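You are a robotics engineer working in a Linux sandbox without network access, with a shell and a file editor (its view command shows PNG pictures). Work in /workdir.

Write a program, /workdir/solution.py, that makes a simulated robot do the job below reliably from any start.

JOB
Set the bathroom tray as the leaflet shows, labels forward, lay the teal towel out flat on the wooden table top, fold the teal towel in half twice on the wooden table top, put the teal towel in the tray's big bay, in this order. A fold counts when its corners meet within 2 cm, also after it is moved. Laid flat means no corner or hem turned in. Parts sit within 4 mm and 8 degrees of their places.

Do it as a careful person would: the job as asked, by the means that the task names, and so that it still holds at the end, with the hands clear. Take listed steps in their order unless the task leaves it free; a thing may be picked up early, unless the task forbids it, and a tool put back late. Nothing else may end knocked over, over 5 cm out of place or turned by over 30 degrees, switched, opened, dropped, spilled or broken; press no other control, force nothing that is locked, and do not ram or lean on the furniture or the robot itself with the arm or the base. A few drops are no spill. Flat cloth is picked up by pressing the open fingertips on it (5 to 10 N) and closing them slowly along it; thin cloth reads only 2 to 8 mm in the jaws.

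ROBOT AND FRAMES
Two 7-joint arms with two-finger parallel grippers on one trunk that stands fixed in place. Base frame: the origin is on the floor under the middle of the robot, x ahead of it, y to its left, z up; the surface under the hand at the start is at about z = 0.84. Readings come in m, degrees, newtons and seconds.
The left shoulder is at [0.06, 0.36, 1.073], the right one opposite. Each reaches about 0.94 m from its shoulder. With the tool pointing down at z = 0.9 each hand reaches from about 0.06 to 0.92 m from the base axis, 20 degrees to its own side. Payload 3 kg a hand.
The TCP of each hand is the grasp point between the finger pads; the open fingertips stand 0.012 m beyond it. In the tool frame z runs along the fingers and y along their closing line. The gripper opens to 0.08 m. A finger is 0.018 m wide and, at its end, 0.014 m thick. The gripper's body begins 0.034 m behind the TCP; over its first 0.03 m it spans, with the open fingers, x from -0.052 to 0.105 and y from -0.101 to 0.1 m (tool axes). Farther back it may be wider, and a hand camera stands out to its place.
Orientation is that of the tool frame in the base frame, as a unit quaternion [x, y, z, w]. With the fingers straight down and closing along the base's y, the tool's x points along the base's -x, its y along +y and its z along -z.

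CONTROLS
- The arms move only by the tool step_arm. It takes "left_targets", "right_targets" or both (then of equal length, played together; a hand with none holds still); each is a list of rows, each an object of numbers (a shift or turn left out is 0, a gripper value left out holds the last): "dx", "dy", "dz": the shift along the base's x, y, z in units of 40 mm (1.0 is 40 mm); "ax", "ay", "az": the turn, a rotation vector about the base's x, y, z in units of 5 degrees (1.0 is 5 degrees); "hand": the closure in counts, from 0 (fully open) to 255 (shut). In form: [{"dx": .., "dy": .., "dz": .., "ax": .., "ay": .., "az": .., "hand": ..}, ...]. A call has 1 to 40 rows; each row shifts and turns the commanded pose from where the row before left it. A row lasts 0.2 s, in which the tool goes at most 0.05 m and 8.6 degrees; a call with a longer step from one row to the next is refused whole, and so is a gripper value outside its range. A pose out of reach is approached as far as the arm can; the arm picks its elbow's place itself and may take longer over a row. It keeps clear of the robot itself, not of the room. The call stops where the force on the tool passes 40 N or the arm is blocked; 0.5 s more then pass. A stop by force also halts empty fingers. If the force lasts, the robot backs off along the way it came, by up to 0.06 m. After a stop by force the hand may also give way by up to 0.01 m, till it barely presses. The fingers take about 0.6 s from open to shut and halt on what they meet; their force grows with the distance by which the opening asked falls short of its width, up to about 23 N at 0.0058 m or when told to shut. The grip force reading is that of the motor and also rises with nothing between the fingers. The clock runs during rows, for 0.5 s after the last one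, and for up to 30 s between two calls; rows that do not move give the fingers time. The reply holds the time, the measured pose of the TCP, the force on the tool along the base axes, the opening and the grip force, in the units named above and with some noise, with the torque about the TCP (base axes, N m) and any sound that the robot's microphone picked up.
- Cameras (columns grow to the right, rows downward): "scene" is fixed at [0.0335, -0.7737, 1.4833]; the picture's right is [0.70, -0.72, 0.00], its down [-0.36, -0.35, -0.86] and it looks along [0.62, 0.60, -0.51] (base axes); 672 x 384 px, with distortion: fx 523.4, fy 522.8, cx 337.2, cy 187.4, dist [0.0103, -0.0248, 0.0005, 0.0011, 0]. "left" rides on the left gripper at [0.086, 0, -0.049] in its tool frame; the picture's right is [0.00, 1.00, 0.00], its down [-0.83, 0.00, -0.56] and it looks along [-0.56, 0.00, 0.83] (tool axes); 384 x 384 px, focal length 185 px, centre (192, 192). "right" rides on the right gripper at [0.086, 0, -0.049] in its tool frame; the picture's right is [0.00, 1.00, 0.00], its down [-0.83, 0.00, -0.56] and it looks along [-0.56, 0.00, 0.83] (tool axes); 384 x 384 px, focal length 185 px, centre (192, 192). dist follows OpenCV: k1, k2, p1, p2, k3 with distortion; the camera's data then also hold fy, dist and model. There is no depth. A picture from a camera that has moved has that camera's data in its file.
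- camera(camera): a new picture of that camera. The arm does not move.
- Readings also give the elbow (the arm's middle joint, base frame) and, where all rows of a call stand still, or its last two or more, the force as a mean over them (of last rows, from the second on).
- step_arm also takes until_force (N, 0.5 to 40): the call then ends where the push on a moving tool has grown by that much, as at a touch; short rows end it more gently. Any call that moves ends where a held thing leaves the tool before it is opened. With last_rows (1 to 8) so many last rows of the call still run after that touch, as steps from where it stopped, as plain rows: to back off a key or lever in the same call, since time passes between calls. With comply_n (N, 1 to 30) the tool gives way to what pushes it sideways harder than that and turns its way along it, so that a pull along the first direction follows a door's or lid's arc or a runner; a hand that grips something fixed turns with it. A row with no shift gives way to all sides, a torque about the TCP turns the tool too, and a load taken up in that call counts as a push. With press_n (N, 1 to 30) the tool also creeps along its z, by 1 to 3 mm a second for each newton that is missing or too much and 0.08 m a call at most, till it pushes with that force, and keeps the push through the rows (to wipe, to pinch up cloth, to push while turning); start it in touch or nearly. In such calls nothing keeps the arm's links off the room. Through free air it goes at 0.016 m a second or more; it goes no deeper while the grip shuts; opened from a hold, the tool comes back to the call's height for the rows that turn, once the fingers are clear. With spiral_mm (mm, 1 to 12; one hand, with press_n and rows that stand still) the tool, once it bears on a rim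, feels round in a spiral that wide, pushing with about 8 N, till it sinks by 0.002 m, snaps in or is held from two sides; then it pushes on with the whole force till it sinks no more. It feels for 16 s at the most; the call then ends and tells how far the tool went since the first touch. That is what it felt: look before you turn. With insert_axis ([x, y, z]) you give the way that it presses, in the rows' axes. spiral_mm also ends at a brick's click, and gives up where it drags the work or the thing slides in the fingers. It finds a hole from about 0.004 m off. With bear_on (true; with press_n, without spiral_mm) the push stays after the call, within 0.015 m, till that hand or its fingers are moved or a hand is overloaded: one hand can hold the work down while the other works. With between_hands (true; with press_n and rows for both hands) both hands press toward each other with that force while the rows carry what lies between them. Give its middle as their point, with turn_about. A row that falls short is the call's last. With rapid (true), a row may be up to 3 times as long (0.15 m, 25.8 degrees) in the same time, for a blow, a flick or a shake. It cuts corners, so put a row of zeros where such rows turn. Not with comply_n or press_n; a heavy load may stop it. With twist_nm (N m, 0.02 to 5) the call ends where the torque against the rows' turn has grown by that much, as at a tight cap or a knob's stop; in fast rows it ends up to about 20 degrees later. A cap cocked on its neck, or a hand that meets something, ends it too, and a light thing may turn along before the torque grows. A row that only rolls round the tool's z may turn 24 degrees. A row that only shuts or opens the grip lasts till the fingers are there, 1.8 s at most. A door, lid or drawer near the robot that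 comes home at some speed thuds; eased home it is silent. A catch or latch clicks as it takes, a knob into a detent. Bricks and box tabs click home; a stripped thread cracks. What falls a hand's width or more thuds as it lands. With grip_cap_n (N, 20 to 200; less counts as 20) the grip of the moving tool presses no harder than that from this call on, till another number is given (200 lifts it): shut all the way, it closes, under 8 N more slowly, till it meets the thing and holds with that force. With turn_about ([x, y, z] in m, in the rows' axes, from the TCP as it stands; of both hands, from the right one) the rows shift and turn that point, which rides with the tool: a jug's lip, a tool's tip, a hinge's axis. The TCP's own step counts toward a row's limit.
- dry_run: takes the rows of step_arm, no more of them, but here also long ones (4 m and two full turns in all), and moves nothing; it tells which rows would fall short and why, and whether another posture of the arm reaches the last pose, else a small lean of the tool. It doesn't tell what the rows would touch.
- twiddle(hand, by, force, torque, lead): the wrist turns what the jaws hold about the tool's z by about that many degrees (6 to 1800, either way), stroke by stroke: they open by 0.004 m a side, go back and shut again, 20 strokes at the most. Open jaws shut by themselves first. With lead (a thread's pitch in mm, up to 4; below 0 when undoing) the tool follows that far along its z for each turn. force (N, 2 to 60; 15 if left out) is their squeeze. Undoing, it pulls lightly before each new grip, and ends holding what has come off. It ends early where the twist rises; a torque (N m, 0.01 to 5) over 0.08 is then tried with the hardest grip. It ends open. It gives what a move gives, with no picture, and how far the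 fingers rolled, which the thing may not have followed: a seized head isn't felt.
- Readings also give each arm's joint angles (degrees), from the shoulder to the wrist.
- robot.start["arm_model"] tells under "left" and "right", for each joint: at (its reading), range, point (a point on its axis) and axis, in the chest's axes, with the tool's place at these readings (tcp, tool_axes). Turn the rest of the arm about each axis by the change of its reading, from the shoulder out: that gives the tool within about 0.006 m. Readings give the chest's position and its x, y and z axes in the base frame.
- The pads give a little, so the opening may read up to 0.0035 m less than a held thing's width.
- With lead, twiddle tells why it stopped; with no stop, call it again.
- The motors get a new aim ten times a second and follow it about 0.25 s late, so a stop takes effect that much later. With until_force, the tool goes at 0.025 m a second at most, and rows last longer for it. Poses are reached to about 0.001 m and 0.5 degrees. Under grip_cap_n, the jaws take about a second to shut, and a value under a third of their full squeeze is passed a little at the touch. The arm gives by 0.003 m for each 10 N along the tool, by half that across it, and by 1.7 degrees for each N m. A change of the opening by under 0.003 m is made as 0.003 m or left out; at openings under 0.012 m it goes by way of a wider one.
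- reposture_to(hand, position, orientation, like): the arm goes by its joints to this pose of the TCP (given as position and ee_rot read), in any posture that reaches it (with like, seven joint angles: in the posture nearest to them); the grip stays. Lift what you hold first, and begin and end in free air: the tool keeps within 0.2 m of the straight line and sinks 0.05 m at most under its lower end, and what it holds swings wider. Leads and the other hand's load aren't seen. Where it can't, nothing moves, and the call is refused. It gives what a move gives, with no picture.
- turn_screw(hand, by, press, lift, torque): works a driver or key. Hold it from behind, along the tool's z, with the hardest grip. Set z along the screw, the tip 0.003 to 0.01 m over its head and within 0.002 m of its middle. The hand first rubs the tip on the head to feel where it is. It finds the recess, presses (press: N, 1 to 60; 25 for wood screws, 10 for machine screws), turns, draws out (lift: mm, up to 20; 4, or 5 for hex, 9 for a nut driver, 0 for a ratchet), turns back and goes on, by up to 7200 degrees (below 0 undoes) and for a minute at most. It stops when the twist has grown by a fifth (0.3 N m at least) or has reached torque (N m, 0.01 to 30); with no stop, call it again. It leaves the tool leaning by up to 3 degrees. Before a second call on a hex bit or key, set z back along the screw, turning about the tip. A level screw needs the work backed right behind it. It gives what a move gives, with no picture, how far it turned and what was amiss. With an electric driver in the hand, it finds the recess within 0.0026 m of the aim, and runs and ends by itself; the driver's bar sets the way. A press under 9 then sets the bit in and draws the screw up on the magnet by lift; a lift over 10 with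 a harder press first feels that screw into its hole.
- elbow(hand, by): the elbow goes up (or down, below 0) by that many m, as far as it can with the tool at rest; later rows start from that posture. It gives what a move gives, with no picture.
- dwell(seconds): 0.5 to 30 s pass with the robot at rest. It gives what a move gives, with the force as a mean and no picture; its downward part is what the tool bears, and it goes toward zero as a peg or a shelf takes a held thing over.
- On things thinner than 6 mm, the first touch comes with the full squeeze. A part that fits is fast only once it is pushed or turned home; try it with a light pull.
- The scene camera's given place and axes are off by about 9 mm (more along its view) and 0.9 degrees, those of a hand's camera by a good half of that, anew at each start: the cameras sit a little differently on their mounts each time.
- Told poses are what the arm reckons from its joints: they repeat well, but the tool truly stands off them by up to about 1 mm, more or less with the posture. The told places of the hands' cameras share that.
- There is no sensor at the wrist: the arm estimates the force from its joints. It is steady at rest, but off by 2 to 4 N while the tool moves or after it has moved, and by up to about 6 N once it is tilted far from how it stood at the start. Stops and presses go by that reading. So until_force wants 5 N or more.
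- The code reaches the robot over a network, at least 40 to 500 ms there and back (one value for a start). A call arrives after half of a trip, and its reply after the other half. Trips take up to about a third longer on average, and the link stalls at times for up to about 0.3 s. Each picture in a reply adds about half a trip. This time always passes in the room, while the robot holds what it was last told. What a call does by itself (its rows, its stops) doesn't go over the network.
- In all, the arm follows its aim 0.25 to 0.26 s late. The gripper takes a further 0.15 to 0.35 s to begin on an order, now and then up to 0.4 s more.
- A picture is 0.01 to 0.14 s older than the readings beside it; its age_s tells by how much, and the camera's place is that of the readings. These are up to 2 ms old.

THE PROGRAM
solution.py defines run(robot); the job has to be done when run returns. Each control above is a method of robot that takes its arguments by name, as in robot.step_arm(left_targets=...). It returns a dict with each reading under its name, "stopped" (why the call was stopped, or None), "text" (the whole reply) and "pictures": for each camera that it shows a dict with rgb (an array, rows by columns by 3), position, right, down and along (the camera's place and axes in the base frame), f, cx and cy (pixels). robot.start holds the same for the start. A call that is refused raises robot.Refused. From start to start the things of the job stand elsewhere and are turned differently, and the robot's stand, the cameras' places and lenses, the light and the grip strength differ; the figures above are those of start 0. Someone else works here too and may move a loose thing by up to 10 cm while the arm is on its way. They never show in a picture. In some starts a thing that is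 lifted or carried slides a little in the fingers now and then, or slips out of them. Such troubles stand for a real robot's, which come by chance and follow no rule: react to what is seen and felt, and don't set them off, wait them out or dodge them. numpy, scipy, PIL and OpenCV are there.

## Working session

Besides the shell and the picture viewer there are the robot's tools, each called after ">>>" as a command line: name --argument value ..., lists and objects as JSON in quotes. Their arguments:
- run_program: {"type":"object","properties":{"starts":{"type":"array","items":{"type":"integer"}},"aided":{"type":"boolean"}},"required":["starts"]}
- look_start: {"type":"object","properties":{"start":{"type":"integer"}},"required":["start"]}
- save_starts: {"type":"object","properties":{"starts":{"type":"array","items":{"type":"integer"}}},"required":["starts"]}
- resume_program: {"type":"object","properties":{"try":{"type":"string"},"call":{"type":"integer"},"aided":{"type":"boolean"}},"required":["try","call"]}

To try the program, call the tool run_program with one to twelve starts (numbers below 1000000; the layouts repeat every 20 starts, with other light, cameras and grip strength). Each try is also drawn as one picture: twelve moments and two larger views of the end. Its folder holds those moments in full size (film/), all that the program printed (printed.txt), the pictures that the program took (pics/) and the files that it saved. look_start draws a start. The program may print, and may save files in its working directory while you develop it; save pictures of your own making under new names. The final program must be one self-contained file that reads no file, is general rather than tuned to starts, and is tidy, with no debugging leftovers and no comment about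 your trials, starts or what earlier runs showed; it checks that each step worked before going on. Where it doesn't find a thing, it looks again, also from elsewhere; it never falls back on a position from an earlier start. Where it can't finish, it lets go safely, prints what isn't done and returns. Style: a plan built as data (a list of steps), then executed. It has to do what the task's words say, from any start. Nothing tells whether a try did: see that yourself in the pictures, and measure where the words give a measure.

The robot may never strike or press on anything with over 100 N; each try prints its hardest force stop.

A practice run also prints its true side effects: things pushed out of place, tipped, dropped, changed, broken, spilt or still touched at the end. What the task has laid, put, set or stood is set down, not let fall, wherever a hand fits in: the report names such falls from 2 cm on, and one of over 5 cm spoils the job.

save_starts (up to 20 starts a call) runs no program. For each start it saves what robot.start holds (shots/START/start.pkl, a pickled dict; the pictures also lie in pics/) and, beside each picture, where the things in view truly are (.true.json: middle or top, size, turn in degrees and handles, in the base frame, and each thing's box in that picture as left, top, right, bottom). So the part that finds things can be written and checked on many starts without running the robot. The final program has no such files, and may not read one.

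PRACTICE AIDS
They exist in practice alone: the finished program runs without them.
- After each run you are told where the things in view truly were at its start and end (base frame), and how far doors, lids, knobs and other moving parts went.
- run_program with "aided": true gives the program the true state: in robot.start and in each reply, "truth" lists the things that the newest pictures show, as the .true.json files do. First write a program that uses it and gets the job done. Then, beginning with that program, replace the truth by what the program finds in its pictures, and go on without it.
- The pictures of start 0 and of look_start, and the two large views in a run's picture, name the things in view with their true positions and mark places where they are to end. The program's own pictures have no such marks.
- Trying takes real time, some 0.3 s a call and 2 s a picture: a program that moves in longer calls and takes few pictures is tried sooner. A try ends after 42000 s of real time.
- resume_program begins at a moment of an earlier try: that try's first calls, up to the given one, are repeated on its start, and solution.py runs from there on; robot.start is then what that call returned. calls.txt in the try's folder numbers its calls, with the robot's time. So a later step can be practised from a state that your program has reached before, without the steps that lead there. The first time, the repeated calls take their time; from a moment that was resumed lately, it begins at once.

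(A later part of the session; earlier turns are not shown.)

```bash
cd /workdir; cat dev/tray.py
```

```text
REST = {"left": pose((0.34, 0.50), 1.18, -10.0), "right": pose((0.34, -0.50), 1.18, 10.0)}
LOOK_DOWN = (-34.0, 0.0)
# From where each camera looks at the tray: the TCP's place in the tray's frame, its height and its yaw.
TRAY_VIEWS = {"left": (((-0.04, 0.0), 1.08, 0.0), ((0.0, 0.03), 1.10, -100.0), ((0.03, -0.06), 1.10, -185.0)),
              "right": (((-0.03, -0.05), 1.09, 10.0), ((0.02, -0.06), 1.10, 130.0), ((-0.05, 0.05), 1.04, 80.0))}
# The yaws and heights from which the left camera faces the two edges of a label that is turned forward.
LABEL_VIEWS = ((65.0, 1.0), (-60.0, 1.08))
CARRY_GAP = 0.013
NUDGES = np.vstack([disc(0.0023, 6), turned(disc(0.004, 6), 30.0), disc(0.0048, 6)])


class Eyes:
    """Takes pictures with the hands' cameras and keeps what is known of the errors of their mounts."""

    def __init__(self, arms):
        self.arms = arms
        self.mounts = {}

    def look(self, hand):
        picture = self.arms.call("camera", camera=hand)["pictures"][hand]
        return View(picture, self.arms.now[hand + "_position"], self.arms.axes(hand), self.arms.width(hand),
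                    self.mounts.get(hand, np.zeros(6)))


@dataclass
class Hold:
    """A pose in which a hand holds a part, with the room that it takes and the loose parts that are in its way."""
    pose: np.ndarray
    sweep: np.ndarray
    blockers: list
    cost: float


@dataclass
class Transfer:
    """How a hand takes a part at one place and sets it down at another."""
    hand: str
    part: Part
    goal: np.ndarray
    take: Hold
    put: Hold
    cost: float
    slides: bool = False

    @property
    def blockers(self):
        return [part for part in PARTS if part in self.take.blockers + self.put.blockers]



def backed(p, distance=None):
    """The pose, drawn back along the fingers; by default till they are clear of what they held."""
    if distance is None:
        distance = 0.04 if np.linalg.norm(p[4:]) > 10.0 else 0.075
    return shifted(p, *(-tool_axes(p)[:, 2] * distance))


def part_block(part, place):
    return block(place, part.size, 0.005 if part.kind == "bar" else part.size[0] / 2)


class TraySetter:
    """Finds the tray and the parts, and sets each part into its seat."""

    def __init__(self, arms, eyes):
        self.arms, self.eyes = arms, eyes
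        self.tray = self.first_tray = None
        self.places = {}
        self.busy = None
        self.way_back = []

    # What is where

    def on_tray(self, place):
        return np.r_[placed(np.array([place[:3]], float), self.tray)[0], place[3] + self.tray[3]]

    def seat(self, part):
        return self.on_tray(part.seat)

    def is_on_strip(self, place):
        return local(place[:3], self.tray)[0, 1] > 0.06

    def floor_under(self, part, xy):
        if np.linalg.norm(xy[:2] - self.seat(part)[:2]) < 0.012:
            return self.seat(part)[2]
        return TABLE + TRAY_FLOOR * (depth_inside(TRAY_OUTLINE, local(np.r_[xy[:2], 0.0], self.tray)[0]) > 0.0)

    def is_seated(self, part):
        error = self.places[part] - self.seat(part)
        turn = {"bottle": wrap(error[3]), "bar": wrap(error[3], 180.0)}.get(part.kind, 0.0)
        return np.linalg.norm(error[:3]) < (0.003 if part is SOAP else 0.0045) and abs(turn) <= 4.5

    def blocks(self, without=(), tray=True):
        if self.tray is None:
            return []
        blocks = [block((*placed(np.array([at]), self.first_tray)[0], self.first_tray[3]), size, rounding)
                  for at, size, rounding in KEEP_OUT]
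        blocks += [block(self.on_tray((*at, 0.0)), size) for at, size in TRAY_BLOCKS if tray]
        return blocks + [part_block(part, place) for part, place in self.places.items() if part not in without]

    def hidden(self, views, part, place=None):
        """For each view, the pixels of the other parts that may hide this one or be taken for it."""
        def matters(view, other, there):
            if place is None or other.colour == part.colour:
                return True
            nearer = np.linalg.norm((there - view.origin[[0, 1, 2, 2]])[:2]) < np.linalg.norm(place[:2] - view.origin[:2])
            return there[2] > place[2] + 0.002 or nearer and there[2] + other.height > place[2] + 0.4 * part.height + 0.015

        return [view.mask(*(corners for other, there in self.places.items() if other is not part and matters(view, other, there)
                            for corners in other.solids(there))) for view in views]

    def locate(self, views, part, near=None, span=0.13):
        """Looks for the part in these views, all over or near a place; tells whether it was found."""
        if near is None:
            chart, base = Chart(self.tray[:2] + (-0.19, -0.42), self.tray[:2] + (0.26, 0.15), 0.002), TABLE + 0.003
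        else:
            chart, base = Chart(near[:2] - span, near[:2] + span + 0.002, 0.002), near[2]
        fits, guesses = [], [] if near is None else [near]
        if span:
            guesses += spot_part(views, part, chart, base, self.hidden(views, part, near))
        for place in guesses:
            bonus = 0.1 * (place is near)
            place = np.r_[place[:2], self.floor_under(part, place), place[3]]
            hidden = self.hidden(views, part, place)
            place, sharpness = fit_part(views, part, place, hidden, 0.012 if span else 0.003)
            like = likeness(views, part, place, hidden)
            if like > 0.4 and like + sharpness > 1.35:
                fits.append((like + sharpness + bonus, len(fits), place, hidden, like, sharpness))
        if not fits:
            return False
        place, hidden = max(fits)[2:4]
        self.fits = fits
        if part.kind == "bottle":
            place[3], seen = label_heading(views, part, place, hidden)
            if not seen and near is not None and np.linalg.norm(place[:2] - near[:2]) < 0.01:
                place[3] = near[3]
            self.fitted(part, place, seen)
            for hole in map(self.seat, (ORANGE, GREEN, PINK)):
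                if np.linalg.norm(place[:2] - hole[:2]) < 0.008:
                    place[:2] = hole[:2]
        self.places[part] = place
        return True

    def confirm(self, hand, part):
        """Looks for the part from where the hand is; from a low side view, only at its known place."""
        return self.locate([self.eyes.look(hand)], part, self.places[part], 0.13 * (np.linalg.norm(self.arms.pose(hand)[4:]) < 15))

    # Moving about

    def use(self, hand):
        """Gets the other hand out of the way."""
        if self.busy not in (None, hand):
            self.go(self.busy, REST[self.busy], 0.08)
            self.arms.straighten(self.busy)
        self.busy = hand

    def go(self, hand, goal, opening):
        way = route(hand, self.arms.pose(hand), goal, hand_points(max(opening, self.arms.width(hand))), self.blocks())
        if way is None:
            raise Setback(f"the {hand} hand has no free way")
        self.arms.travel({hand: way}, opening=opening, rest=1)
        self.arms.check(hand, goal)

    def view_tray(self, hand):
        """Pictures of the tray from several sides; they give its place and the error of this camera's mount."""
        self.use(hand)
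        views, known = [], self.tray
        if hand == "left":
            for xy in ((0.50, 0.06), (0.50, -0.15), (0.50, 0.27)):
                self.go(hand, in_reach(hand, pose(xy if self.tray is None else self.tray[:2] - (0.0, 0.05), 1.17, 0.0, LOOK_DOWN)), 0.08)
                views = [self.eyes.look(hand)]
                tray = spot_tray(views[0])
                if tray is not None:
                    break
            else:
                raise Setback("the tray was not found")
            self.tray = tray
            self.first_tray = tray if self.first_tray is None else self.first_tray
        for xy, z, yaw in TRAY_VIEWS[hand]:
            at = self.on_tray((*xy, 0.0, yaw))
            self.go(hand, in_reach(hand, pose(at, z, at[3])), 0.08)
            views.append(self.eyes.look(hand))
        if hand in self.eyes.mounts:
            tray = fit_tray(views, self.tray)[0]
            moved = np.linalg.norm((tray - known)[:2]) > 0.002 or abs(tray[3] - known[3]) > 0.8
            self.tray = tray if moved else known
            return views
        tray, mount, met = fit_tray(views, self.tray, np.zeros(6))
        if met < 0.6:
            raise Setback("the tray's holes were not made out")
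        self.tray, self.eyes.mounts[hand] = tray, mount
        if np.linalg.norm(tray[:2] - self.first_tray[:2]) < 0.02:
            self.first_tray = tray
        return views

    def survey(self):
        """Finds the tray and all the parts; those that stood on the tray are first sought where it has taken them."""
        before = self.tray
        views, known = self.view_tray("left"), self.places
        for place in known.values():
            on_tray = local(place[:3], before)[0]
            if depth_inside(TRAY_OUTLINE, on_tray) > 0.0:
                place[:] = self.on_tray((*on_tray, place[3] - before[3]))
        covered = [part for part, top in ((DISH, SOAP), (MUG, COVER)) if top in known and self.is_seated(top)]
        self.places = {part: known[part] for part in covered}
        try:
            for part in PARTS:
                if not (part in covered or part in known and self.locate(views, part, known[part], 0.0) or self.locate(views, part)):
                    raise Setback(f"the {part.name} was not found")
        finally:
            self.places = known | self.places

    # Planning

    def holds(self, hand, part, place, pitch, offsets, on_top=False):
        """The holds on the part at this place, by their yaw against its turn; on its top, the fingers are shut."""
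        on_strip = self.is_on_strip(place)
        under = [other for other, there in self.places.items() if np.linalg.norm(there[:2] - place[:2]) < 0.01]
        loose = [other for other in self.places if other not in (part, *under) and not self.is_on_strip(self.places[other])]
        fixed = self.blocks((part, *loose, *under), tray=not on_strip or pitch > 0)
        points, found = hand_points(0.0) if on_top else hand_points(part.held, part.opening), {}
        z = place[2] + (part.top + FINGERTIP if on_top else part.grip)
        for offset in offsets:
            yaw = easy_yaw(hand, place, place[3] + offset)
            p = pose(place[:2] - 0.004 * (pitch > 40) * towards(yaw), z, yaw, pitch * towards(yaw))
            way = [p, (p + backed(p)) / 2, backed(p), shifted(p, dz=0.034)]
            if not all(reachable(hand, q) for q in way):
                continue
            sweep = np.vstack([q[:3] + points @ tool_axes(q).T for q in way])
            rooms = {other: clearance(sweep, [part_block(other, self.places[other])]) for other in loose}
            blockers = [other for other in loose if rooms[other] < 0.004]
            room = min([clearance(sweep, fixed)] + [rooms[other] for other in loose if other not in blockers])
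            if room >= 0.003:
                bend, turn = wrist_angles(hand, p)
                strain = abs(turn + 45.0) / 400 + max(abs(turn + 45.0) - 135.0, 0.0) / 20 + max(24.0 - bend, 0.0) / 12
                found[offset] = Hold(p, sweep, blockers, 4e4 * max(0.012 - room, 0.0) ** 2 + strain)
        return found

    def plan(self, part, goal, hands, pitches=(0,), any_turn=False):
        """The best transfer of the part to the goal, or None."""
        place, options = self.places[part], []
        offsets = (0, 180) if part.kind == "bar" else range(0, 360, 15)
        for (rank, hand), pitch in itertools.product(enumerate(hands), pitches):
            puts = self.holds(hand, part, goal, pitch, offsets)
            takes = self.holds(hand, part, place, pitch, offsets if puts else ())
            for (offset, take), (other, put) in itertools.product(takes.items(), puts.items()):
                turn = put.pose[3] - take.pose[3]
                cost = take.cost + put.cost + 1.0 * rank + 3.0 * len({*take.blockers, *put.blockers}) + pitch / 30
                cost += (abs(turn) + abs(take.pose[3] - self.arms.pose(hand)[3])) / 300
                if part.kind == "bottle":
                    cost += abs(abs(wrap(offset - 180)) - 45) / 120 + abs(wrap(other - offset)) / 10
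                if any_turn or part.kind != "bottle" or other == offset:
                    options.append(Transfer(hand, part, np.r_[goal[:3], place[3] + turn], take, put, cost))
        return min(options, key=lambda option: option.cost, default=None)

    def onward(self, part):
        """The transfer that takes the part toward its seat.

        The scale leaves no room over the far holes: a bottle goes into the near hole first, and on with the hand leaning."""
        if part.kind != "bottle":
            return self.plan(part, self.seat(part), ("right", "left"))
        place, near_hole = self.places[part], self.seat(PINK)
        pitches = (0, 25, 35, 40, 45, 50) if self.is_on_strip(place) else (0,)
        if self.is_on_strip(place) and abs(wrap(place[3] - near_hole[3])) < 20.0:
            transfer = self.plan(part, self.seat(part), HANDS, pitches)
            if transfer:
                return transfer
        if any(other is not part and np.linalg.norm(there[:2] - near_hole[:2]) < 0.01 for other, there in self.places.items()):
            raise Setback(f"the {part.name} cannot be brought to its hole any more")
        return self.plan(part, near_hole, HANDS, pitches, any_turn=True)

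    def aside(self, part, needs):
        """A transfer of the part to a spot in or beside the bay where it is clear of the first need, and of the others if it can be."""
        others = [part_block(other, there) for other, there in self.places.items() if other is not part]
        spots = []
        for x, y in itertools.product(np.linspace(-0.09, 0.09, 7), (-0.19, *np.linspace(-0.10, 0.01, 5))):
            spot = self.on_tray((x, y, TRAY_FLOOR * (y > -0.15), part.seat[3]))
            rooms = [min(clearance(hold.sweep, [part_block(part, spot)]) for hold in (need.take, need.put)) for need in needs]
            elbow_room = clearance(placed(solid((part.outline, 0.01), (part.outline / 3, 0.01)), spot), others)
            if all(room >= 0.012 for room in rooms[:1]) and elbow_room >= 0.008:
                cost = 2.0 * sum(room < 0.012 for room in rooms) + 2.5 * (y < -0.15) - 80 * elbow_room
                spots.append((cost + 4 * np.linalg.norm(spot[:2] - self.places[part][:2]), x, y, spot))
        hands = sorted(HANDS, key=lambda hand: hand != self.busy)
        options = [(cost + transfer.cost, k, transfer) for k, (cost, _, _, spot) in enumerate(sorted(spots)[:6])
                   if (transfer := self.plan(part, spot, hands, any_turn=True))]
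        return min(options)[2] if options else None

    def slide(self, part):
        """A slide that frees a flat part from beside a wall, or None."""
        place, options = self.places[part], []
        hand = min(HANDS, key=lambda hand: hand != self.busy)
        offsets = (0, 180) if part.kind == "bar" else range(0, 360, 45)
        body, blocks = solid((part.outline, 0.01)), self.blocks([part])
        takes = self.holds(hand, part, place, 0, range(0, 360, 30), on_top=True)
        for distance, angle in itertools.product((0.015, 0.03), range(0, 360, 45)):
            goal = place + [*(distance * towards(self.tray[3] + angle)), 0.0, 0.0]
            if min(clearance(placed(body, place + share * (goal - place)), blocks) for share in (0.5, 1.0)) < 0.002:
                continue
            grips = self.holds(hand, part, goal, 0, offsets).values()
            for (offset, put), grip in itertools.product(self.holds(hand, part, goal, 0, takes, on_top=True).items(), grips):
                cost = sum(hold.cost + 3.0 * len(hold.blockers) for hold in (takes[offset], put, grip)) + 20 * distance
                options.append(Transfer(hand, part, goal, takes[offset], put, cost, slides=True))
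        return min(options, key=lambda option: option.cost, default=None)

    def next_transfer(self, part):
        """What to move next so that the part gets into its seat: the part itself, or what is in its way."""
        later = [self.onward(other) for other in (DISH, SOAP) if other is not part and not self.is_seated(other)]
        transfer, moved = self.onward(part) or self.aside(part, []), part
        for _ in range(3):
            if transfer is None and moved.height < 0.05:
                transfer = self.slide(moved)
            if transfer is None:
                break
            if not transfer.blockers:
                return transfer
            moved = transfer.blockers[0]
            transfer = self.aside(moved, [need for need in (transfer, *later) if need])
        raise Setback(f"no grip on the {part.name} was found")

    def way(self, transfer, take, put):
        """The poses by which the part, held at the first pose, comes to just over the second, or None."""
        part, place = transfer.part, self.places[transfer.part]
        start, over = (shifted(p, dz=part.sink * self.is_on_strip(at) + CARRY_GAP) for p, at in ((take, place), (put, transfer.goal)))
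        if self.is_on_strip(place) and self.is_on_strip(transfer.goal):
            return [start, over]
        load = placed(solid(*((part.outline[::2], z) for z in (0.0, min(part.height, 0.07)))), place) - take[:3]
        stops = np.array([self.on_tray((x, y, 0.0, 0.0))[:2] for x in np.linspace(-0.135, 0.135, 7) for y in (0.08, 0.02, -0.045, -0.11)])
        points = np.vstack([hand_points(part.held), load @ tool_axes(take)])
        way = route(transfer.hand, start, shifted(over, dz=0.004), points, self.blocks([part]), load, stops)
        return way and [start, *way, over]

    # Doing

    def approach(self, wanted):
        """Brings a hand over what is to be moved next and makes sure of its place from there."""
        transfer = self.next_transfer(wanted)
        for _ in range(5):
            hand, part = transfer.hand, transfer.part
            if hand not in self.eyes.mounts:
                self.view_tray(hand)
            self.use(hand)
            self.go(hand, backed(transfer.take.pose), part.opening)
            if not self.confirm(hand, part):
                self.survey()
            before, transfer = transfer, self.next_transfer(wanted)
            change = transfer.take.pose - before.take.pose
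            if (transfer.hand, transfer.part) == (hand, part) and np.linalg.norm(change[:3]) < 0.012 and np.abs(change[3:]).max() < 35:
                break
        return transfer

    def take(self, transfer):
        hand, part, at = transfer.hand, transfer.part, transfer.take.pose
        self.arms.move({hand: [backed(at, 0.04), backed(at, 0.028)]}, step=0.03)
        if self.arms.touch({hand: at}, 8):
            raise Setback(f"the fingers met something at the {part.name}")
        self.arms.grip([hand], [(part.opening + 2 * part.held) / 3, 0.0])
        if abs(self.arms.width(hand) - part.held) > 0.005:
            raise Setback(f"the {part.name} is not in the fingers")

    def carry(self, transfer):
        """Takes the part to just over its goal and returns the pose at which it will stand there."""
        hand, part, held_at = transfer.hand, transfer.part, self.arms.pose(transfer.hand)
        error = held_at - transfer.take.pose
        put = shifted(transfer.put.pose, *(error[:2] @ towards(held_at[3]) * towards(transfer.put.pose[3])), error[2])
        way = self.way(transfer, held_at, put)
        if way is None:
            raise Setback(f"the {part.name} has no free way")
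        self.way_back = [held_at, *way]
        self.arms.move({hand: way}, step=0.03, rest=1)
        self.arms.check(hand, way[-1])
        self.inhand(transfer, self.eyes.look(hand))
        return put

    def drag(self, transfer):
        """Slides the part along under the shut fingertips."""
        hand, at = transfer.hand, transfer.take.pose
        self.arms.move({hand: shifted(at, dz=0.008)}, step=0.03, opening=0.0, rest=2)
        self.arms.touch({hand: shifted(at, dz=-0.005)}, 6)
        self.arms.move({hand: self.arms.pose(hand) + transfer.put.pose - at}, step=0.005, press_n=6)
        self.places[transfer.part] = transfer.goal
        self.arms.move({hand: backed(transfer.put.pose)}, step=0.03)
        self.arms.grip([hand], transfer.part.opening)

    def lower(self, hand, put, start):
        """Lowers the part from so high over the pose till it touches, and tells how high that was."""
        here = self.arms.pose(hand)
        self.arms.move({hand: [shifted(here, dz=put[2] + start - here[2]), shifted(put, dz=start)]}, step=0.012)
        self.arms.touch({hand: shifted(put, dz=-0.002)}, 6)
        self.landed(put, hand)
        return self.arms.pose(hand)[2] - put[2]

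    def set_down(self, transfer, put):
        """Sets the part down. Where it meets the rim of its seat, it is tried a little to each side in turn."""
        hand, part = transfer.hand, transfer.part
        sink = part.sink * self.is_on_strip(transfer.goal)
        heights, nudges = [self.lower(hand, put, sink + CARRY_GAP)], iter(NUDGES)
        start = heights[0] + 0.004 + sink * (sink < 0.015)
        while sink and min(heights) > 0.6 * sink and np.ptp(heights) < 0.6 * sink:
            nudge = next(nudges, None)
            if nudge is None:
                raise Setback(f"the {part.name} does not go into its place")
            heights.append(self.lower(hand, shifted(put, *nudge), start))
        if heights[-1] > heights[0]:
            self.lower(hand, put, start)
        self.arms.grip([hand], [part.held + 0.004, part.opening])
        self.places[part], self.way_back = transfer.goal, []
        self.arms.move({hand: backed(self.arms.pose(hand))}, step=0.03, rest=1)

    def inspect(self, hand, part):
        """Makes sure of where the part stands after it was set down."""
        place = self.places[part]
        if part.kind == "bottle" and self.is_on_strip(place):
            self.use("left")
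            views = []
            for yaw, z in sorted(LABEL_VIEWS, key=lambda view: abs(view[0] - self.arms.pose("left")[3])):
                yaw += self.tray[3]
                self.go("left", in_reach("left", pose(place[:2] - 0.05 * towards(yaw), z, yaw)), 0.08)
                views.append(self.eyes.look("left"))
            found = self.locate(views, part, place, 0.0)
        else:
            found = self.confirm(hand, part)
        if not found:
            self.survey()

    def let_go(self):
        """After a setback: puts back what the hand still holds and draws the hand clear."""
        hand, way, self.way_back = self.busy, self.way_back, []
        if way and self.arms.width(hand) > 0.015:
            nearest = np.argmin([self.arms.miss(hand, p)[0] for p in way[1:]]) + 1
            self.arms.move({hand: way[nearest:0:-1]}, step=0.02)
            self.arms.touch({hand: way[0]}, 6)
        self.arms.grip([hand], min(max(self.arms.width(hand) + 0.012, 0.036), 0.08))
        if self.arms.pose(hand)[2] < 0.99:
            self.arms.move({hand: backed(self.arms.pose(hand))}, step=0.02, rest=1)

    def set(self, part):
        """Sets the part into its seat."""
        for _ in range(8):
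            if self.is_seated(part):
                return
            transfer = self.approach(part)
            if transfer.slides:
                self.drag(transfer)
            else:
                self.take(transfer)
                self.set_down(transfer, self.carry(transfer))
            self.inspect(transfer.hand, transfer.part)
        if not self.is_seated(part):
            raise Setback(f"the {part.name} does not sit as it should")
```

```bash
cd /workdir; cat dev/dbg.py dev/dbgt.py dev/dbgw.py dev/e18.py dev/e13.py dev/mock.py dev/pv.py; sed -n 1,88p dev/tw0.py
```

```text
# ---- debugging only
import time, os, pickle, traceback
_log=open('log.txt','a'); _t0=time.time(); START=int(os.getcwd().split('start')[-1].split('_')[0])
def log(*a):
    _log.write(' '.join(str(np.round(x,4).tolist()) if isinstance(x,np.ndarray) else ('%.4g'%x if isinstance(x,float) else str(x)) for x in a)+'\n'); _log.flush()
STD=('position','ee_rot','ft_force','moment','width','gripper_force','joint angles','elbow','joints allow','chest','time','mean force','stops so far')
_call=Arms.call; TR={}; NP=[0]
def _dcall(s,control,**k):
    r=_call(s,control,**k)
    for t in r.get('truth') or []: TR[t['name']]=t
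    if control!='camera':
        n=[l[:210] for l in r['text'].split('\n') if l and not any(x in l.split(':')[0] for x in STD)]
        n=[l for l in n if 'changed by as much as was asked' not in l]
        if n: log('   NOTE',n,'w',r['left_width'],r['right_width'])
        for h in HANDS:
            q=r[h+'_joint angles']
            if h+'_targets' in k and (q[6]>116 or q[6]<-206): log('   JOINTS',h,q)
    return r
Arms.call=_dcall
def mm(c): return '('+' '.join('%d'%round(1000*x) for x in c)+')'
def towel(a,tag):
    t=TR['teal towel']
    log(tag,'t%.0f/%.0f'%(a.now['time'],time.time()-_t0),'w',a.width('left'),a.width('right'),' '.join(mm(c) for c in t['own_corners']),t['lies_open'],t['top_z'])
    return np.array(t['own_corners'])
def snap(a,tag,cam='scene'):
    p=a.call('camera',camera=cam)['pictures'][cam]; NP[0]+=1
    cv2.imwrite('s%02d_%s.png'%(NP[0],tag),p['rgb'][:,:,::-1]); return p
def guarded(f):
    def run(robot):
        for t in robot.start.get('truth') or []: TR[t['name']]=t
        a=Arms(robot)
        try: f(a)
        except Setback as e: log('SETBACK',e,[f.name+':%d'%f.lineno for f in traceback.extract_tb(e.__traceback__)][2:],a.pose('left'),a.pose('right')); snap(a,'fail')
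        except Exception:
            log(traceback.format_exc())
            if 'm_start' in os.getcwd(): raise
    return run
NM=dict(zip(PARTS,['shampoo refill','shower gel refill','body lotion refill','tooth mug','lemon soap','china soap dish','mug cover']))
_look=Eyes.look
def _dlook(s,hand):
    a=s.arms; p=a.call('camera',camera=hand)['pictures'][hand]; NP[0]+=1
    pickle.dump(dict(p,hand=hand,tcp=np.array(a.now[hand+'_position']),axes=a.axes(hand),width=a.width(hand),truth=dict(TR),mount=s.mounts.get(hand,np.zeros(6)),caller=traceback.extract_stack()[-2].name),open('p%03d.pkl'%NP[0],'wb'))
    return View(p,a.now[hand+'_position'],a.axes(hand),a.width(hand),s.mounts.get(hand,np.zeros(6)))
Eyes.look=_dlook
def tplace(part):
    t=TR.get(NM[part])
    if t is None: return np.full(4,np.nan)
    return np.r_[t['centre'][:2],t['centre'][2]-part.height/2,t['yaw']-90*(part.kind=='bottle')]
def terr(part,p):
    e=p-tplace(part)
    if np.isnan(e[0]): return ''
    return mm(e[:3])+(' %.0f'%wrap(e[3],360 if part.kind=='bottle' else 180) if part.kind in('bottle','bar') else '')+(' TILT%s'%TR[NM[part]]['tilt'] if TR[NM[part]].get('tilt') else '')
def wrapm(cls,name,after=None,before=None):
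    f=getattr(cls,name)
    def g(s,*a,**k):
        if before: before(s,*a,**k)
        r=f(s,*a,**k)
        if after: after(s,r,*a,**k)
        return r
    setattr(cls,name,g)
wrapm(TraySetter,'locate',lambda s,r,views,part,*a: log(' p%d loc'%NP[0],part.name,terr(part,s.places[part])+' q%.2f/%.2f'%max(s.fits)[4:] if r else 'NOT FOUND'))
wrapm(TraySetter,'view_tray',lambda s,r,h: log('tray',h,s.tray,s.eyes.mounts[h]))
wrapm(TraySetter,'approach',lambda s,t,w: log('t%.0f'%s.arms.now['time'],'TRANSFER',t.hand,t.part.name,'cost %.1f'%t.cost,'yaw %.0f->%.0f lean %.0f'%(t.take.pose[3],t.put.pose[3],np.linalg.norm(t.take.pose[4:])),'to',mm(local(t.goal[:3],s.tray)[0])))
wrapm(TraySetter,'take',lambda s,r,t: log('  took w',s.arms.width(t.hand),np.round((s.arms.pose(t.hand)-t.take.pose)*[1e3,1e3,1e3,1,1,1],1)))
0 and wrapm(TraySetter,'follow_tray',lambda s,r,v: log('  follow',np.round((s.tray-s._t)*[1e3,1e3,1e3,1],1)),lambda s,v: setattr(s,'_t',s.tray))
TraySetter.fitted=lambda s,part,place,seen: seen or log('   unseen')
def _inh(s,t,v): log('  p%d inhand'%NP[0],terr(t.part,np.r_[v.tcp-[0,0,t.part.grip],t.goal[3]]),'w',s.arms.width(t.hand))
TraySetter.inhand=_inh
def _landed(s,put,hand): log('  landed',np.round((put-s._put)[:2]*1e3,1),np.round((s.arms.pose(hand)-put)[2]*1e3,1))
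TraySetter.landed=_landed
wrapm(TraySetter,'carry',lambda s,r,t: setattr(s,'_put',r))
wrapm(Arms,'straighten',lambda s,r,h: s._j!=s.now[h+'_joint angles'] and log('  straighten',h,s._j,s.now[h+'_joint angles']),lambda s,h: setattr(s,'_j',s.now[h+'_joint angles']))
def tw(s,tag):
    t=TR.get('teal towel'); a=s.arms
    log(' p%d'%NP[0],tag,'t%.0f'%a.now['time'],*([' '.join(mm(c) for c in t['own_corners']),t['lies_open']] if t else []))
def _after_look(s,r,*a,**k):
    c=s.cloth; Q=np.array([q.xy for q in c.quad()]); tw(s,'look')
    log('    quad',' '.join(mm(q) for q in Q),'sides',mm(np.linalg.norm(Q-np.roll(Q,-1,0),axis=1)),'bow %.0f area %.0f'%(1e3*max(abs(depth_inside(Q,xy)) for xy in c.outline),1e4*c.area),c.is_whole,'front %.3f side %.3f'%(s.front,s.side))
wrapm(TowelFolder,'look',_after_look)
def _cn(s,c,h,xy,r):
    t=TR.get('teal towel'); e=''
    if t: C=np.array(t['own_corners'])[:,:2]; e='true'+mm(min(c.xy-C,key=np.linalg.norm))
    log('  p%d corner'%NP[0],h,mm(c.xy-xy),'flaw %.1f'%c.flaw,e)
wrapm(TowelFolder,'corner_near',_cn)
wrapm(TowelFolder,'check_held',None,lambda s,hs,*a: log('  held',*[s.arms.width(h) for h in hs],traceback.extract_stack()[-3].name,'t%.0f'%s.arms.now['time']))
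for _n in ('drag_open','hang_and_lay','tow','trail','fold_once','fold_twice','stow','let_go'): wrapm(TowelFolder,_n,None,lambda s,*a,_n=_n: log(_n.upper()))
wrapm(Arms,'touch',lambda s,r,p,f,**k: f==7 and log('  stretch',r,np.linalg.norm(s.pose('left')[:2]-s.pose('right')[:2])))
MOCK='m_start' in os.getcwd()
if MOCK:
    def _poly(kind,least=0.0045):
        def f(s,*a):
            r=s.arms.robot; r.front=x=s.setter.tray[0]-.185; y=s.side-.036; r.least=least
            R=lambda x0,x1,y0,y1:[(x0,y0),(x0,y1),(x1,y1),(x1,y0)]; b=s.setter.tray[:2]+(0,-.046)
            r.poly={'heap':[(x+.02,y-.18),(x+.2,y-.375),(x+.3,y-.28),(x+.27,y-.16),(x+.12,y-.09)],'drag':R(x-.07,min(x+.34,.62),y-.01,y-.3),'flat':R(x+.03,x+.32,y,y-.412),'strip':R(x+.175,x+.32,y,y-.412),'packet':R(x+.175,x+.32,y-.202,y-.412),'bay':R(b[0]-.105,b[0]+.105,b[1]+.072,b[1]-.072)}[kind]
        return f
    wrapm(TowelFolder,'lay_flat',None,_poly('heap')); wrapm(TowelFolder,'drag_open',None,_poly('drag')); wrapm(TowelFolder,'hang_and_lay',None,_poly('flat'))
    wrapm(TowelFolder,'pinch',None,lambda s,*a: (k:={'fold_once':('strip',.005),'fold_twice':('packet',.009),'stow':('bay',.014)}.get(traceback.extract_stack()[-3].name)) and _poly(*k)(s))
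@guarded
def run(a):
    E=Eyes(a); T=TraySetter(a,E); W=TowelFolder(a,E,T); a.travel(REST); T.busy='right'
    c=TR['teal towel']['centre']; T.tray=T.first_tray=np.r_[c[0]-.006,c[1]+.397,TABLE,0]
    if not MOCK: T.view_tray('right'); T.view_tray('left'); T.use('right')
    T.tray=T.tray-[0,.03,0,0]
    W.lay_flat(); W.fold_once(); W.fold_twice()
    if MOCK: W.stow(); W.tow(); W.let_go()
    log('END')
@guarded
def run(a):
    T=TraySetter(a,Eyes(a)); a.travel({'right':REST['right']}); T.busy='left'
    T.survey()
    for part in (ORANGE,GREEN,PINK,DISH,SOAP,MUG,COVER):
        for k in range(3):
            try:
                if k: T.let_go(); T.survey()
                T.set(part); break
            except Setback as e:
                log('SETBACK',e,[f.name+':%d'%f.lineno for f in traceback.extract_tb(e.__traceback__)][1:],a.pose(T.busy)); snap(a,'fail'); snap(a,'failh',T.busy)
                log('   truth',*[(p.name[:6],mm(tplace(p)[:3]),TR[NM[p]].get('tilt')) for p in PARTS if NM[p] in TR and (p is part or TR[NM[p]].get('tilt'))])
        else: return
    T.survey(); log('END t%.0f/%.0f'%(a.now['time'],time.time()-_t0),*[terr(p,T.seat(p)) for p in PARTS])
"""smoke test: python3 dev/mock.py START  (kinematics only, start pictures and truth)"""
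import sys,os,pickle,json,runpy,numpy as np
from scipy.spatial.transform import Rotation as Rot
S=int(sys.argv[1]); L=S%20
class Mock:
    class Refused(Exception): pass
    def __init__(s):
        s.start=pickle.load(open(f'/workdir/shots/{L}/start.pkl','rb')); T={}
        for c in ['scene','right','left']:
            for t in json.load(open(f'/workdir/shots/{L}/pics/000_{c}.true.json'))['things']: T[t['name']]=t
        s.start['truth']=list(T.values()); s.d={k:v for k,v in s.start.items() if k!='pictures'}; s.d['text']=''
    def step_arm(s,**k):
        n=[len(k[h+'_targets']) for h in ('left','right') if h+'_targets' in k]; assert len(set(n))==1 and 1<=n[0]<=40
        for h in ('left','right'):
            for r in k.get(h+'_targets',[]):
                d=np.array([r.get(a,0) for a in ('dx','dy','dz')])*0.04; a=np.array([r.get(a,0) for a in ('ax','ay','az')])*5; m=3 if k.get('rapid') else 1
                assert np.linalg.norm(d)<=0.05*m+1e-9 and np.linalg.norm(a)<=8.6*m,(d,a); assert 0<=r.get('hand',0)<=255
                s.d[h+'_position']=list(np.array(s.d[h+'_position'])+d); s.d[h+'_ee_rot']=list((Rot.from_rotvec(np.radians(a))*Rot.from_quat(s.d[h+'_ee_rot'])).as_quat())
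                p=s.d[h+'_position']; sg=1 if h=='left' else -1; q=list(s.d[h+'_joint angles']); q[6]+=sg*a[2]-sg*np.degrees(np.arctan2(p[1]-sg*.36,p[0]-.06)-np.arctan2(p[1]-d[1]-sg*.36,p[0]-d[0]-.06)); s.d[h+'_joint angles']=q
                if not -209<q[6]<119: print('JOINT7',h,round(q[6]),np.round(p,2))
                if 'hand' in r: s.d[h+'_width']=max(s.least,0.08*(1-r['hand']/255))
        s.d['time']+=0.2*n[0]+0.5; return dict(s.d,pictures={})
    poly=None; least=0.0045
    def synth(s,h):
        import cv2
        R=Rot.from_quat(s.d[h+'_ee_rot']).as_matrix(); o=np.array(s.d[h+'_position'])+R@[.086,0,-.049]; A=[R@v for v in ([0,1,0],[-.829,0,-.559],[-.559,0,.829])]
        u,v=np.meshgrid((np.arange(384)-191.5)/185,(np.arange(384)-191.5)/185); r=u[...,None]*A[0]+v[...,None]*A[1]+A[2]; P=o+r*((0.844-o[2])/np.minimum(r[...,2:],-1e-3))
        im=np.zeros((384,384,3),np.uint8)+np.uint8([190,168,128]); im[P[...,0]<s.front]=(60,30,20); q=np.array(s.poly); ins=np.ones((384,384),bool)
        for a,b in zip(q,np.roll(q,-1,0)): ins&=(b[0]-a[0])*(P[...,1]-a[1])-(b[1]-a[1])*(P[...,0]-a[0])>0
        im[ins]=(40,130,115); return dict(pictures={h:dict(rgb=im,position=o,right=A[0],down=A[1],along=A[2],f=185,cx=192,cy=192)},truth=s.d['truth'],stopped=None,text='')
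    def camera(s,camera): return s.synth(camera) if s.poly is not None and camera!='scene' else dict(pictures={camera:s.start['pictures'][camera]},truth=s.d['truth'],stopped=None,text='')
    def __getattr__(s,n): return lambda **k: dict(s.d,pictures={})
os.makedirs(f'/tmp/m_start{S}',exist_ok=True); os.chdir(f'/tmp/m_start{S}'); open('log.txt','w')
m=Mock(); runpy.run_path('/workdir/solution.py')['run'](m); print('mock ok, sim time %.0f'%m.d['time'])
"""pv.py scale cols run:start:n ... -> v/a.png"""
import sys,pickle,cv2,numpy as np
ims=[]
for a in sys.argv[3:]:
    r,s,ns=a.split(':')
    for n in ns.split(','):
        im=pickle.load(open('/workdir/runs/0%s_start%s/p%03d.pkl'%(r,s,int(n)),'rb'))['rgb'][:,:,::-1].copy(); im=cv2.resize(im,None,fx=float(sys.argv[1]),fy=float(sys.argv[1])); cv2.putText(im,'%s p%s'%(s,n),(3,12),0,.45,(0,0,255),1); ims.append(im)
c=int(sys.argv[2]); ims+=[0*ims[0]]*(-len(ims)%c); cv2.imwrite('/workdir/v/a.png',np.vstack([np.hstack(ims[i:i+c]) for i in range(0,len(ims),c)]))

def tip_drop(p):
    ax=tool_axes(p); return 0.012*abs(ax[2,2])+0.009*abs(ax[2,0])
def pinch(a,G,w0=0.045,n=3,f=7,lo=0.0035):
    a.move({h:[pose(p,TABLE+0.04+lo,p[3],p[4:]),pose(p,TABLE+lo+tip_drop(p),p[3],p[4:])] for h,p in G.items()},step=0.04,opening=w0)
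    a.grip(list(G),np.linspace(w0,0,n+1)[1:],press_n=f)
def held(a,*hs):
    for h in hs:
        if a.width(h)<0.0015: raise Setback(h+' empty')
def overview(a,xf,yt,tag,hands=HANDS):
    a.move({h:shifted(a.pose(h),dz=0.07) for h in hands})
    a.travel({'left':pose([xf+0.08,yt+0.14],1.15,-45),'right':pose([xf+0.20,yt-0.22],1.16,0,(-34,0))})
    snap(a,tag,'right'); return towel(a,tag)[:,:2]
def stretch(a,most):
    L,R=a.pose('left'),a.pose('right'); e=unit(R[:2]-L[:2]); s0=np.linalg.norm(R[:2]-L[:2])
    r=a.move({'right':pose(L[:2]+e*most,R[2],R[3],R[4:])},step=0.01,until_force=7)
    s=np.linalg.norm(a.pose('right')[:2]-a.pose('left')[:2]); log('stretch',s0,s,bool(r['stopped']),np.array(a.now['left_ft_force']),np.array(a.now['right_ft_force'])); return s
def edge_grip(hand,hem,n,yaw,bite,gap,layers,lean=(0,0)):
    w0=bite+gap; tilt=math.degrees(math.asin((layers-1)*0.0055/(w0+0.014)))
    p=pose(hem+n*(bite-gap)/2,0.86,yaw,n*tilt+lean); p=in_reach(hand,p); ax=tool_axes(p)
    p[:2]-=ax[:2,2]*0.012
    p[2]=TABLE+0.003+tip_drop(p)+abs(ax[2,1])*(w0/2+0.01)
    return p,ax[:,1]*np.sign(ax[:2,1]@n),w0
def plough(a,G,f=7,k=1.0,n=8):
    w0=next(iter(G.values()))[2]
    a.travel({h:shifted(g[0],dz=0.06) for h,g in G.items()},opening=w0)
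    a.move({h:g[0] for h,g in G.items()},step=0.03)
    rows={h:[{}]+[dict(zip(('dx','dy','dz'),map(float,k*g[1]*w0/2/n/0.04*(i<n-1))),hand=counts(w0*(1-(i+1)/n))) for i in range(n)]+[{},{}] for h,g in G.items()}
    a.play(rows,press_n=f)
    log('   plough',*[mm(a.pose(h)[:3]-g[0][:3]) for h,g in G.items()],*[a.width(h) for h in G])
def spread(a,xf,yt):
    C=towel(a,'start'); A,B=C[2,:2],C[3,:2]
    e=unit(B-A); n=left_of(e)
    L=pose(A+e*0.025+n*0.012,1.05,heading(e),18*e); R=pose(B-e*0.025+n*0.012,1.05,heading(e)+180,-18*e)
    a.travel({'left':L,'right':R})
    pinch(a,{'left':L,'right':R}); held(a,'left','right')
    y0=yt-0.055; x0=min(xf+0.35,0.06+math.sqrt(0.83**2-(y0-0.36)**2))
    def pair(xy,z,d,sep=0.243,t=15):
        e=towards(d); return in_reach('left',pose(xy,z,d,t*e)),in_reach('right',pose(xy+e*sep,z,d+180,-t*e))
    def go(W,**k):
        a.move({'left':[w[0] for w in W],'right':[w[1] for w in W]},**k)
        if max(a.miss(h,p)[0] for h,p in zip(HANDS,W[-1]))>0.015: raise Setback('short')
    st=np.array([x0,y0])
    go([(shifted(L,*(n*0.03),-0.05),shifted(R,*(n*0.03),-0.05)),pair(st-[0.12,0],1.28,-75),pair(st-[0.03,0],1.28,-85)],step=0.04)
    go([pair(st,1.27,-88)],step=0.008)
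    D=[0,.05,.11,.19,.27,.34,.385]; Hh=[.43,.375,.35,.30,.22,.13,.03]
    dmax=min(0.385,x0-0.315)
    go([pair(st-[d,0],TABLE+np.interp(d,D,Hh),-88) for d in [x for x in D[1:] if x<dmax-0.01]+[dmax]],step=0.03)
    a.grip(['right'],0.05)
    R=a.pose('right'); L=pose([x0-0.385,y0+0.02],0.865,-88,[0,-15])
    go([(L,shifted(R,0.02,-0.02,0.06))])
    a.travel({'right':pose([x0-0.04,yt-0.25],1.05,45)})
    snap(a,'stage1','right'); C=towel(a,'look')[:,:2]
    e=unit(C[2]-C[1]); n=left_of(e)
    R=pose(C[1]+e*0.025+n*0.015,0.95,heading(-e))
    a.travel({'right':R}); pinch(a,{'right':R},0.05); towel(a,'p2'); held(a,'left','right')
    def pair2(xy,z,d,sep,t=0):
        e=towards(d); return in_reach('left',pose(xy,z,d-90,t*e)),in_reach('right',pose(xy+e*sep,z,d,-t*e))
    y=yt-0.045; st=np.array([max(xf-0.005,0.33),y])
    go([(L,pose(R[:2]-[0.03,0.03],0.98,-10)),(L,pose(L[:2]+0.28*towards(-45),1.05,-45)),pair2(np.array([0.36,y]),1.18,-70,0.29),pair2(st,1.18,-90,0.30)],step=0.045)
    sep=stretch(a,0.38)-0.008
    towel(a,'hang')
    go([pair2(st+[d,0],TABLE+z,-90,sep) for d,z in ((0.04,0.285),(0.09,0.26),(0.15,0.22),(0.21,0.16),(0.265,0.09),(0.295,0.027))],step=0.03); towel(a,'laid')
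    a.grip(HANDS,0.05)
    return overview(a,xf,yt,'flat')
def order(C):
    m=C.mean(0); return [int(np.argmax((C-m)@v)) for v in ([-1,1],[-1,-1],[1,-1],[1,1])]
def fold1(a,C,bite,hrel,beyond,k):
    nl,nr,fr,fl=order(C); src,dst=(nl,nr),(fl,fr)
    e=unit(C[nr]-C[nl]); n=left_of(e); G={}
    for h,s,ee in (('left',nl,e),('right',nr,-e)):
        G[h]=edge_grip(h,C[s]+ee*0.022,n,heading(ee),bite,0.012,1)
    plough(a,G,k=k); towel(a,'f1 pinch'); held(a,*HANDS)
    sep=np.linalg.norm(a.pose('left')[:2]-a.pose('right')[:2]); e2=unit(C[fr]-C[fl]); mid=(C[fr]+C[fl])/2-left_of(e2)*beyond; P={}
    for h,sg in (('left',-1),('right',1)):
        p=a.pose(h); p1=mid+sg*e2*sep/2
        P[h]=[in_reach(h,pose(p[:2]+(p1-p[:2])*t,TABLE+z,p[3])) for t,z in ((0.1,0.06),(0.45,0.135),(0.6,0.13),(0.9,0.06),(1,hrel))]
    a.move(P,step=0.03); towel(a,'f1 end')
    a.grip(HANDS,0.05)
    return src,dst
def fold2(a,C,src,dst,bite,hrel,beyond,bias,k,lean):
    s=(C[src[1]]+C[dst[1]])/2; d=(C[src[0]]+C[dst[0]])/2; n=unit(d-s); side=left_of(n)
    s=s+n*min(0,(C[src[1]]-s)@n,(C[dst[1]]-s)@n)
    plough(a,{'right':edge_grip('right',s+side*bias,n,heading(n)-90,bite,0.008,2.3)},k=k); towel(a,'f2 pinch'); held(a,'right')
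    p=a.pose('right'); p1=d+side*bias-n*beyond
    a.move({'right':[pose(p[:2]+(p1-p[:2])*t,TABLE+z,p[3],p[4:]*(1-t)-n*lean*t) for t,z in ((0.08,0.06),(0.42,0.17),(0.6,0.165),(0.9,0.08),(1,hrel))]},step=0.03); towel(a,'f2 end'); snap(a,'f2','left')
    a.grip(['right'],0.06)
def gaps(C): return ' '.join('%d-%d %s'%(i,j,mm(C[i]-C[j])) for i,j in ((0,1),(3,2),(0,3),(1,2)) if np.linalg.norm(C[i]-C[j])<0.1)
```

```bash
cd /workdir; ls runs | tail -12; for d in runs/025_*; do echo == $d; grep -v JOINTS $d/log.txt | cut -c1-220 | head -30; done
```

```text
023_start408
023_start414
023_start416
023_start418
024_start28
024_start48
024_start68
024_start8
025_start20
025_start35
025_start416
025_start48
== runs/025_start20
tray right [0.5558, 0.1091, 0.84, -0.093] [-0.0007, 0.0022, 0.0027, 0.0088, -0.0087, -0.0028]
tray left [0.5543, 0.1094, 0.84, 0.3144] [0.0021, -0.003, -0.014, 0.0102, -0.0071, -0.0065]
 p8 look t28 (641 -198 843) (567 -272 843) (389 -252 843) (569 -449 843) 0.35
    quad (389 -251) (505 -420) (670 -298) (654 -174) sides (205 206 124 275) bow 59 area 413 True front 0.374 side -0.071
  p9 corner left (-2 1) flaw 1.4 true(-2 3)
  p10 corner right (1 -2) flaw 0.5 true(0 -3)
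  held 0.0062 0.0053 pinch t39
DRAG_OPEN
  held 0.0031 0.005 carry t43
  held 0.0031 0.005 carry t44
  held 0.0031 0.005 carry t50
  p11 corner right (13 -14) flaw 0.6 true(0 -2)
  p12 corner right (1 -1) flaw 1.1 true(1 -2)
  held 0.0064 pinch t64
HANG_AND_LAY
  held 0.0025 0.0062 carry t69
  stretch False 0.3779
  held 0.0028 0.0062 carry t77
 p13 look t84 (437 -540 843) (731 -517 843) (713 -124 843) (420 -123 843) 0.98
    quad (422 -125) (438 -540) (729 -517) (713 -122) sides (415 292 396 291) bow 13 area 1176 True front 0.374 side -0.071
  p14 corner left (-3 2) flaw 0.5 true(-1 0)
  p15 corner right (0 0) flaw 0.4 true(1 0)
  held 0.0062 0.0062 pinch t97
HANG_AND_LAY
  held 0.0059 0.0059 carry t100
  stretch False 0.3791
  held 0.0059 0.0059 carry t108
 p16 look t114 (648 -519 854) (439 -525 845) (439 -108 845) (652 -111 850) 0.86
    quad (444 -110) (441 -524) (681 -539) (683 -96) sides (414 241 443 239) bow 15 area 1038 True front 0.374 side -0.071
  p17 corner left (-3 3) flaw 0.5 true(2 0)
== runs/025_start35
tray right [0.5062, 0.0597, 0.84, 0.104] [0.0007, -0.0015, -0.0158, -0.0005, -0.0119, -0.0061]
tray left [0.5068, 0.0598, 0.84, 0.2952] [-0.0007, 0.0029, 0.0101, -0.004, -0.0058, -0.0071]
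 p8 look t28 (591 -248 843) (517 -322 843) (339 -302 843) (519 -499 843) 0.35
    quad (340 -300) (458 -469) (620 -346) (603 -225) sides (206 204 122 274) bow 57 area 407 True front 0.323 side -0.121
  p9 corner left (-1 1) flaw 1.5 true(0 4)
  p10 corner right (1 -3) flaw 0.5 true(1 -2)
  held 0 0.0057 pinch t42
SETBACK the left hand does not hold all that it should of the towel ['lay_flat:1603', 'pinch:1484', 'g:1744', 'check_held:1489'] [0.3663, -0.3098, 0.8579, -48.0428, 11.8435, -13.8443] [0.5133, -0.4733, 0.8569, 132.3694, 
== runs/025_start416
tray right [0.4557, -0.0381, 0.84, 0.1206] [-0.003, 0.0079, -0.009, 0.01, 0.0011, -0.01]
tray left [0.4559, -0.0389, 0.84, 0.2056] [-0.0008, 0.003, -0.0101, 0.0088, 0.01, 0.0052]
 p8 look t26 (541 -348 843) (467 -422 843) (289 -402 843) (469 -599 843) 0.35
    quad (292 -400) (406 -567) (568 -448) (552 -325) sides (202 201 124 271) bow 60 area 395 True front 0.272 side -0.219
   NOTE ['left hand out of reach, approached as far as the arm can: row 8 (row 8: the arm would meet the other arm; short by 0.043 m and 0.0 degrees)'] w 0.0471 0.0471
SETBACK the left hand fell short of its goal ['lay_flat:1602', 'aim:1469', 'hover:1465', 'check:204'] [0.3182, -0.4096, 1.0155, -48.0428, 12.137, -13.4718] [0.4618, -0.5697, 0.9734, 132.0632, -12.003, 13.5252]
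== runs/025_start48
tray right [0.4561, 0.0613, 0.84, 0.1585] [0.0013, -0.0033, 0.0093, 0.0008, 0.0007, -0.0078]
tray left [0.4562, 0.0603, 0.84, 0.2072] [-0.0018, -0.0019, -0.0036, -0.0056, -0.0012, -0.0002]
  straighten left [4.1, -49.7, -21.2, 142.1, -16.3, 85.7, -18.5] [-26.4, -45.5, 0.0, 142.7, -0.4, 82.7, -36.4]
 p8 look t31 (541 -248 843) (467 -322 843) (289 -302 843) (469 -499 843) 0.35
    quad (290 -299) (405 -468) (571 -345) (553 -226) sides (204 206 121 272) bow 59 area 405 True front 0.274 side -0.120
  p9 corner left (-1 2) flaw 1.3 true(0 5)
  p10 corner right (1 -2) flaw 0.6 true(1 0)
  held 0.0065 0.0065 pinch t46
DRAG_OPEN
   NOTE ['stopped in row 3 (left hand): the held thing left the tool; the commanded pose is now the measured one'] w 0 0.0059
SETBACK stopped in row 3 (left hand): the held thing left the tool; the commanded pose is now the measured one ['lay_flat:1605', 'g:1744', 'drag_open:1536', 'carry_hem:1504', 'carry:1492', 'move:161', 'play:178'] [0.332,
```

```bash
cd /workdir; cat dev/vt.py dev/t_heap.py; grep -n "class Chart" -A32 dev/find.py
```

```text
import sys,pickle,glob
exec(open('/workdir/dev/core.py').read()); exec(open('/workdir/dev/see.py').read()); exec(open('/workdir/dev/find.py').read())
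STARTS=(101,123,166,187,209,230,251,273)
def load(s,tag,mount=np.zeros(6),run='017'):
    p=pickle.load(open(f'/workdir/runs/{run}_start{s}/{tag}.pkl','rb')); v=View(p,p['tcp'],p['axes'],p['width'],mount); v.truth=p['truth']; return v
def grid(ims,cols,out='/workdir/v/a.png'):
    H=max(i.shape[0] for i in ims); W=max(i.shape[1] for i in ims)
    ims=[np.pad(i,((0,H-i.shape[0]),(0,W-i.shape[1]),(0,0))) for i in ims]
    while len(ims)%cols: ims.append(0*ims[0])
    cv2.imwrite(out,np.vstack([np.hstack(ims[i:i+cols]) for i in range(0,len(ims),cols)]))
def draw(v,sc,*sets,crop=None):
    im=cv2.resize(np.clip(v.rgb[:,:,::-1],0,255).astype(np.uint8),None,fx=sc,fy=sc,interpolation=cv2.INTER_CUBIC)
    for px,col in sets:
        for q in px:
            if np.all(np.abs(q)<2000): cv2.circle(im,tuple(np.round(((q+.5)*sc-.5)*16).astype(int)),12,col,-1,cv2.LINE_AA,4)
    if crop is not None:
        c,r=crop; im=cv2.getRectSubPix(im,(int(2*r*sc),)*2,tuple(map(float,(np.array(c)+.5)*sc)))
    return im
def rectify(v,o,u,w,nu,nw,res,img=None):
    U,W=np.meshgrid(np.arange(nu)*res,np.arange(nw)*res)
    X=np.array(o)+U[...,None]*np.array(u)+W[...,None]*np.array(w); q=v.pixels(X).astype(np.float32)
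    return cv2.remap(np.clip(v.rgb[:,:,::-1],0,255).astype(np.uint8) if img is None else img,q[...,0],q[...,1],cv2.INTER_CUBIC)
exec(open('/workdir/dev/vt.py').read()); exec(open('/workdir/dev/cloth.py').read())
mm=lambda c:'('+' '.join('%d'%round(1000*x) for x in c)+')'
ims=[]
for s in STARTS:
  for tag in ('R3',):
    v=load(s,tag); C=np.array(v.truth['teal towel']['own_corners'])[:,:2]; xf=C[2,0]-0.009; yt=C[2,1]+0.212
    ch=Chart((xf-0.15,yt-0.65),(xf+0.45,yt+0.05),0.0015); c=Cloth(v,ch,TABLE+0.004)
    H=c.hems()
    print(s,'front %.0f'%((c.table_front()-xf)*1e3),c.is_whole,c.is_flat(),[(mm(k.xy-C[2]),round(k.flaw,1)) for k in c.corners()[:5]],[(mm(a.xy-C[2]),mm(b.xy-C[3]),l) for a,b,l in H[:2]])
    im=np.uint8(np.nan_to_num(ch.of(v,v.rgb,TABLE))[:,:,::-1]).copy(); im[~c.wood&~c.inside]//=2; im[c.inside&~ndimage.binary_erosion(c.inside)]=(0,0,255); ims.append(cv2.resize(im[::-1,::-1],None,fx=.7,fy=.7))
grid(ims,4)
106:class Chart:
107-    """A grid over a level patch of the room, for looking at pictures as from straight above."""
108-
109-    def __init__(self, low, high, cell):
110-        self.low, self.cell = np.array(low, float), cell
111-        self.xy = np.stack(np.meshgrid(*(np.arange(a, b, cell) for a, b in zip(low, high)), indexing="ij"), -1)
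112-
113-    def of(self, view, image, z):
114-        return view.sample(image, view.pixels(np.dstack([self.xy, np.full(self.xy.shape[:2], z)])))
115-
116-    def place(self, index):
117-        return self.low + np.asarray(index) * self.cell
118-
119-    def mask(self, outline):
120-        covered = np.zeros(self.xy.shape[:2], np.uint8)
121-        cv2.fillPoly(covered, [np.round((outline - self.low)[:, ::-1] / self.cell * 16).astype(np.int32)], 1, shift=4)
122-        return covered > 0
123-
124-
125-def spot_tray(view):
126-    """The tray's rough place, or None: a brown frame of its size with dark holes along one side."""
127-    chart, stencil = Chart((0.1, -0.6), (1.0, 0.6), 0.003), Chart((-0.225, -0.225), (0.226, 0.226), 0.003)
128-    brown = np.nan_to_num(chart.of(view, view.colour("brown"), TABLE + STRIP_TOP), nan=0.4)
129-    scores = []
130-    for turn in range(-44, 45, 4):
131-        inner, frame, outer = (stencil.mask(turned(slab(0.28 + k, 0.30 + k), turn)) for k in (-0.04, 0.0, 0.03))
132-        template = (frame & ~inner) / (frame & ~inner).sum() - (outer & ~frame) / (outer & ~frame).sum()
133-        match = cv2.filter2D(brown, -1, template.astype(np.float32), borderType=cv2.BORDER_CONSTANT)
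134-        scores.append((match.max(), *chart.place(np.unravel_index(match.argmax(), match.shape)), TABLE, turn))
135-    return np.array(max(scores)[1:]) if max(scores)[0] > 0.45 else None
136-
137-
138-def pad_marks(view):
```

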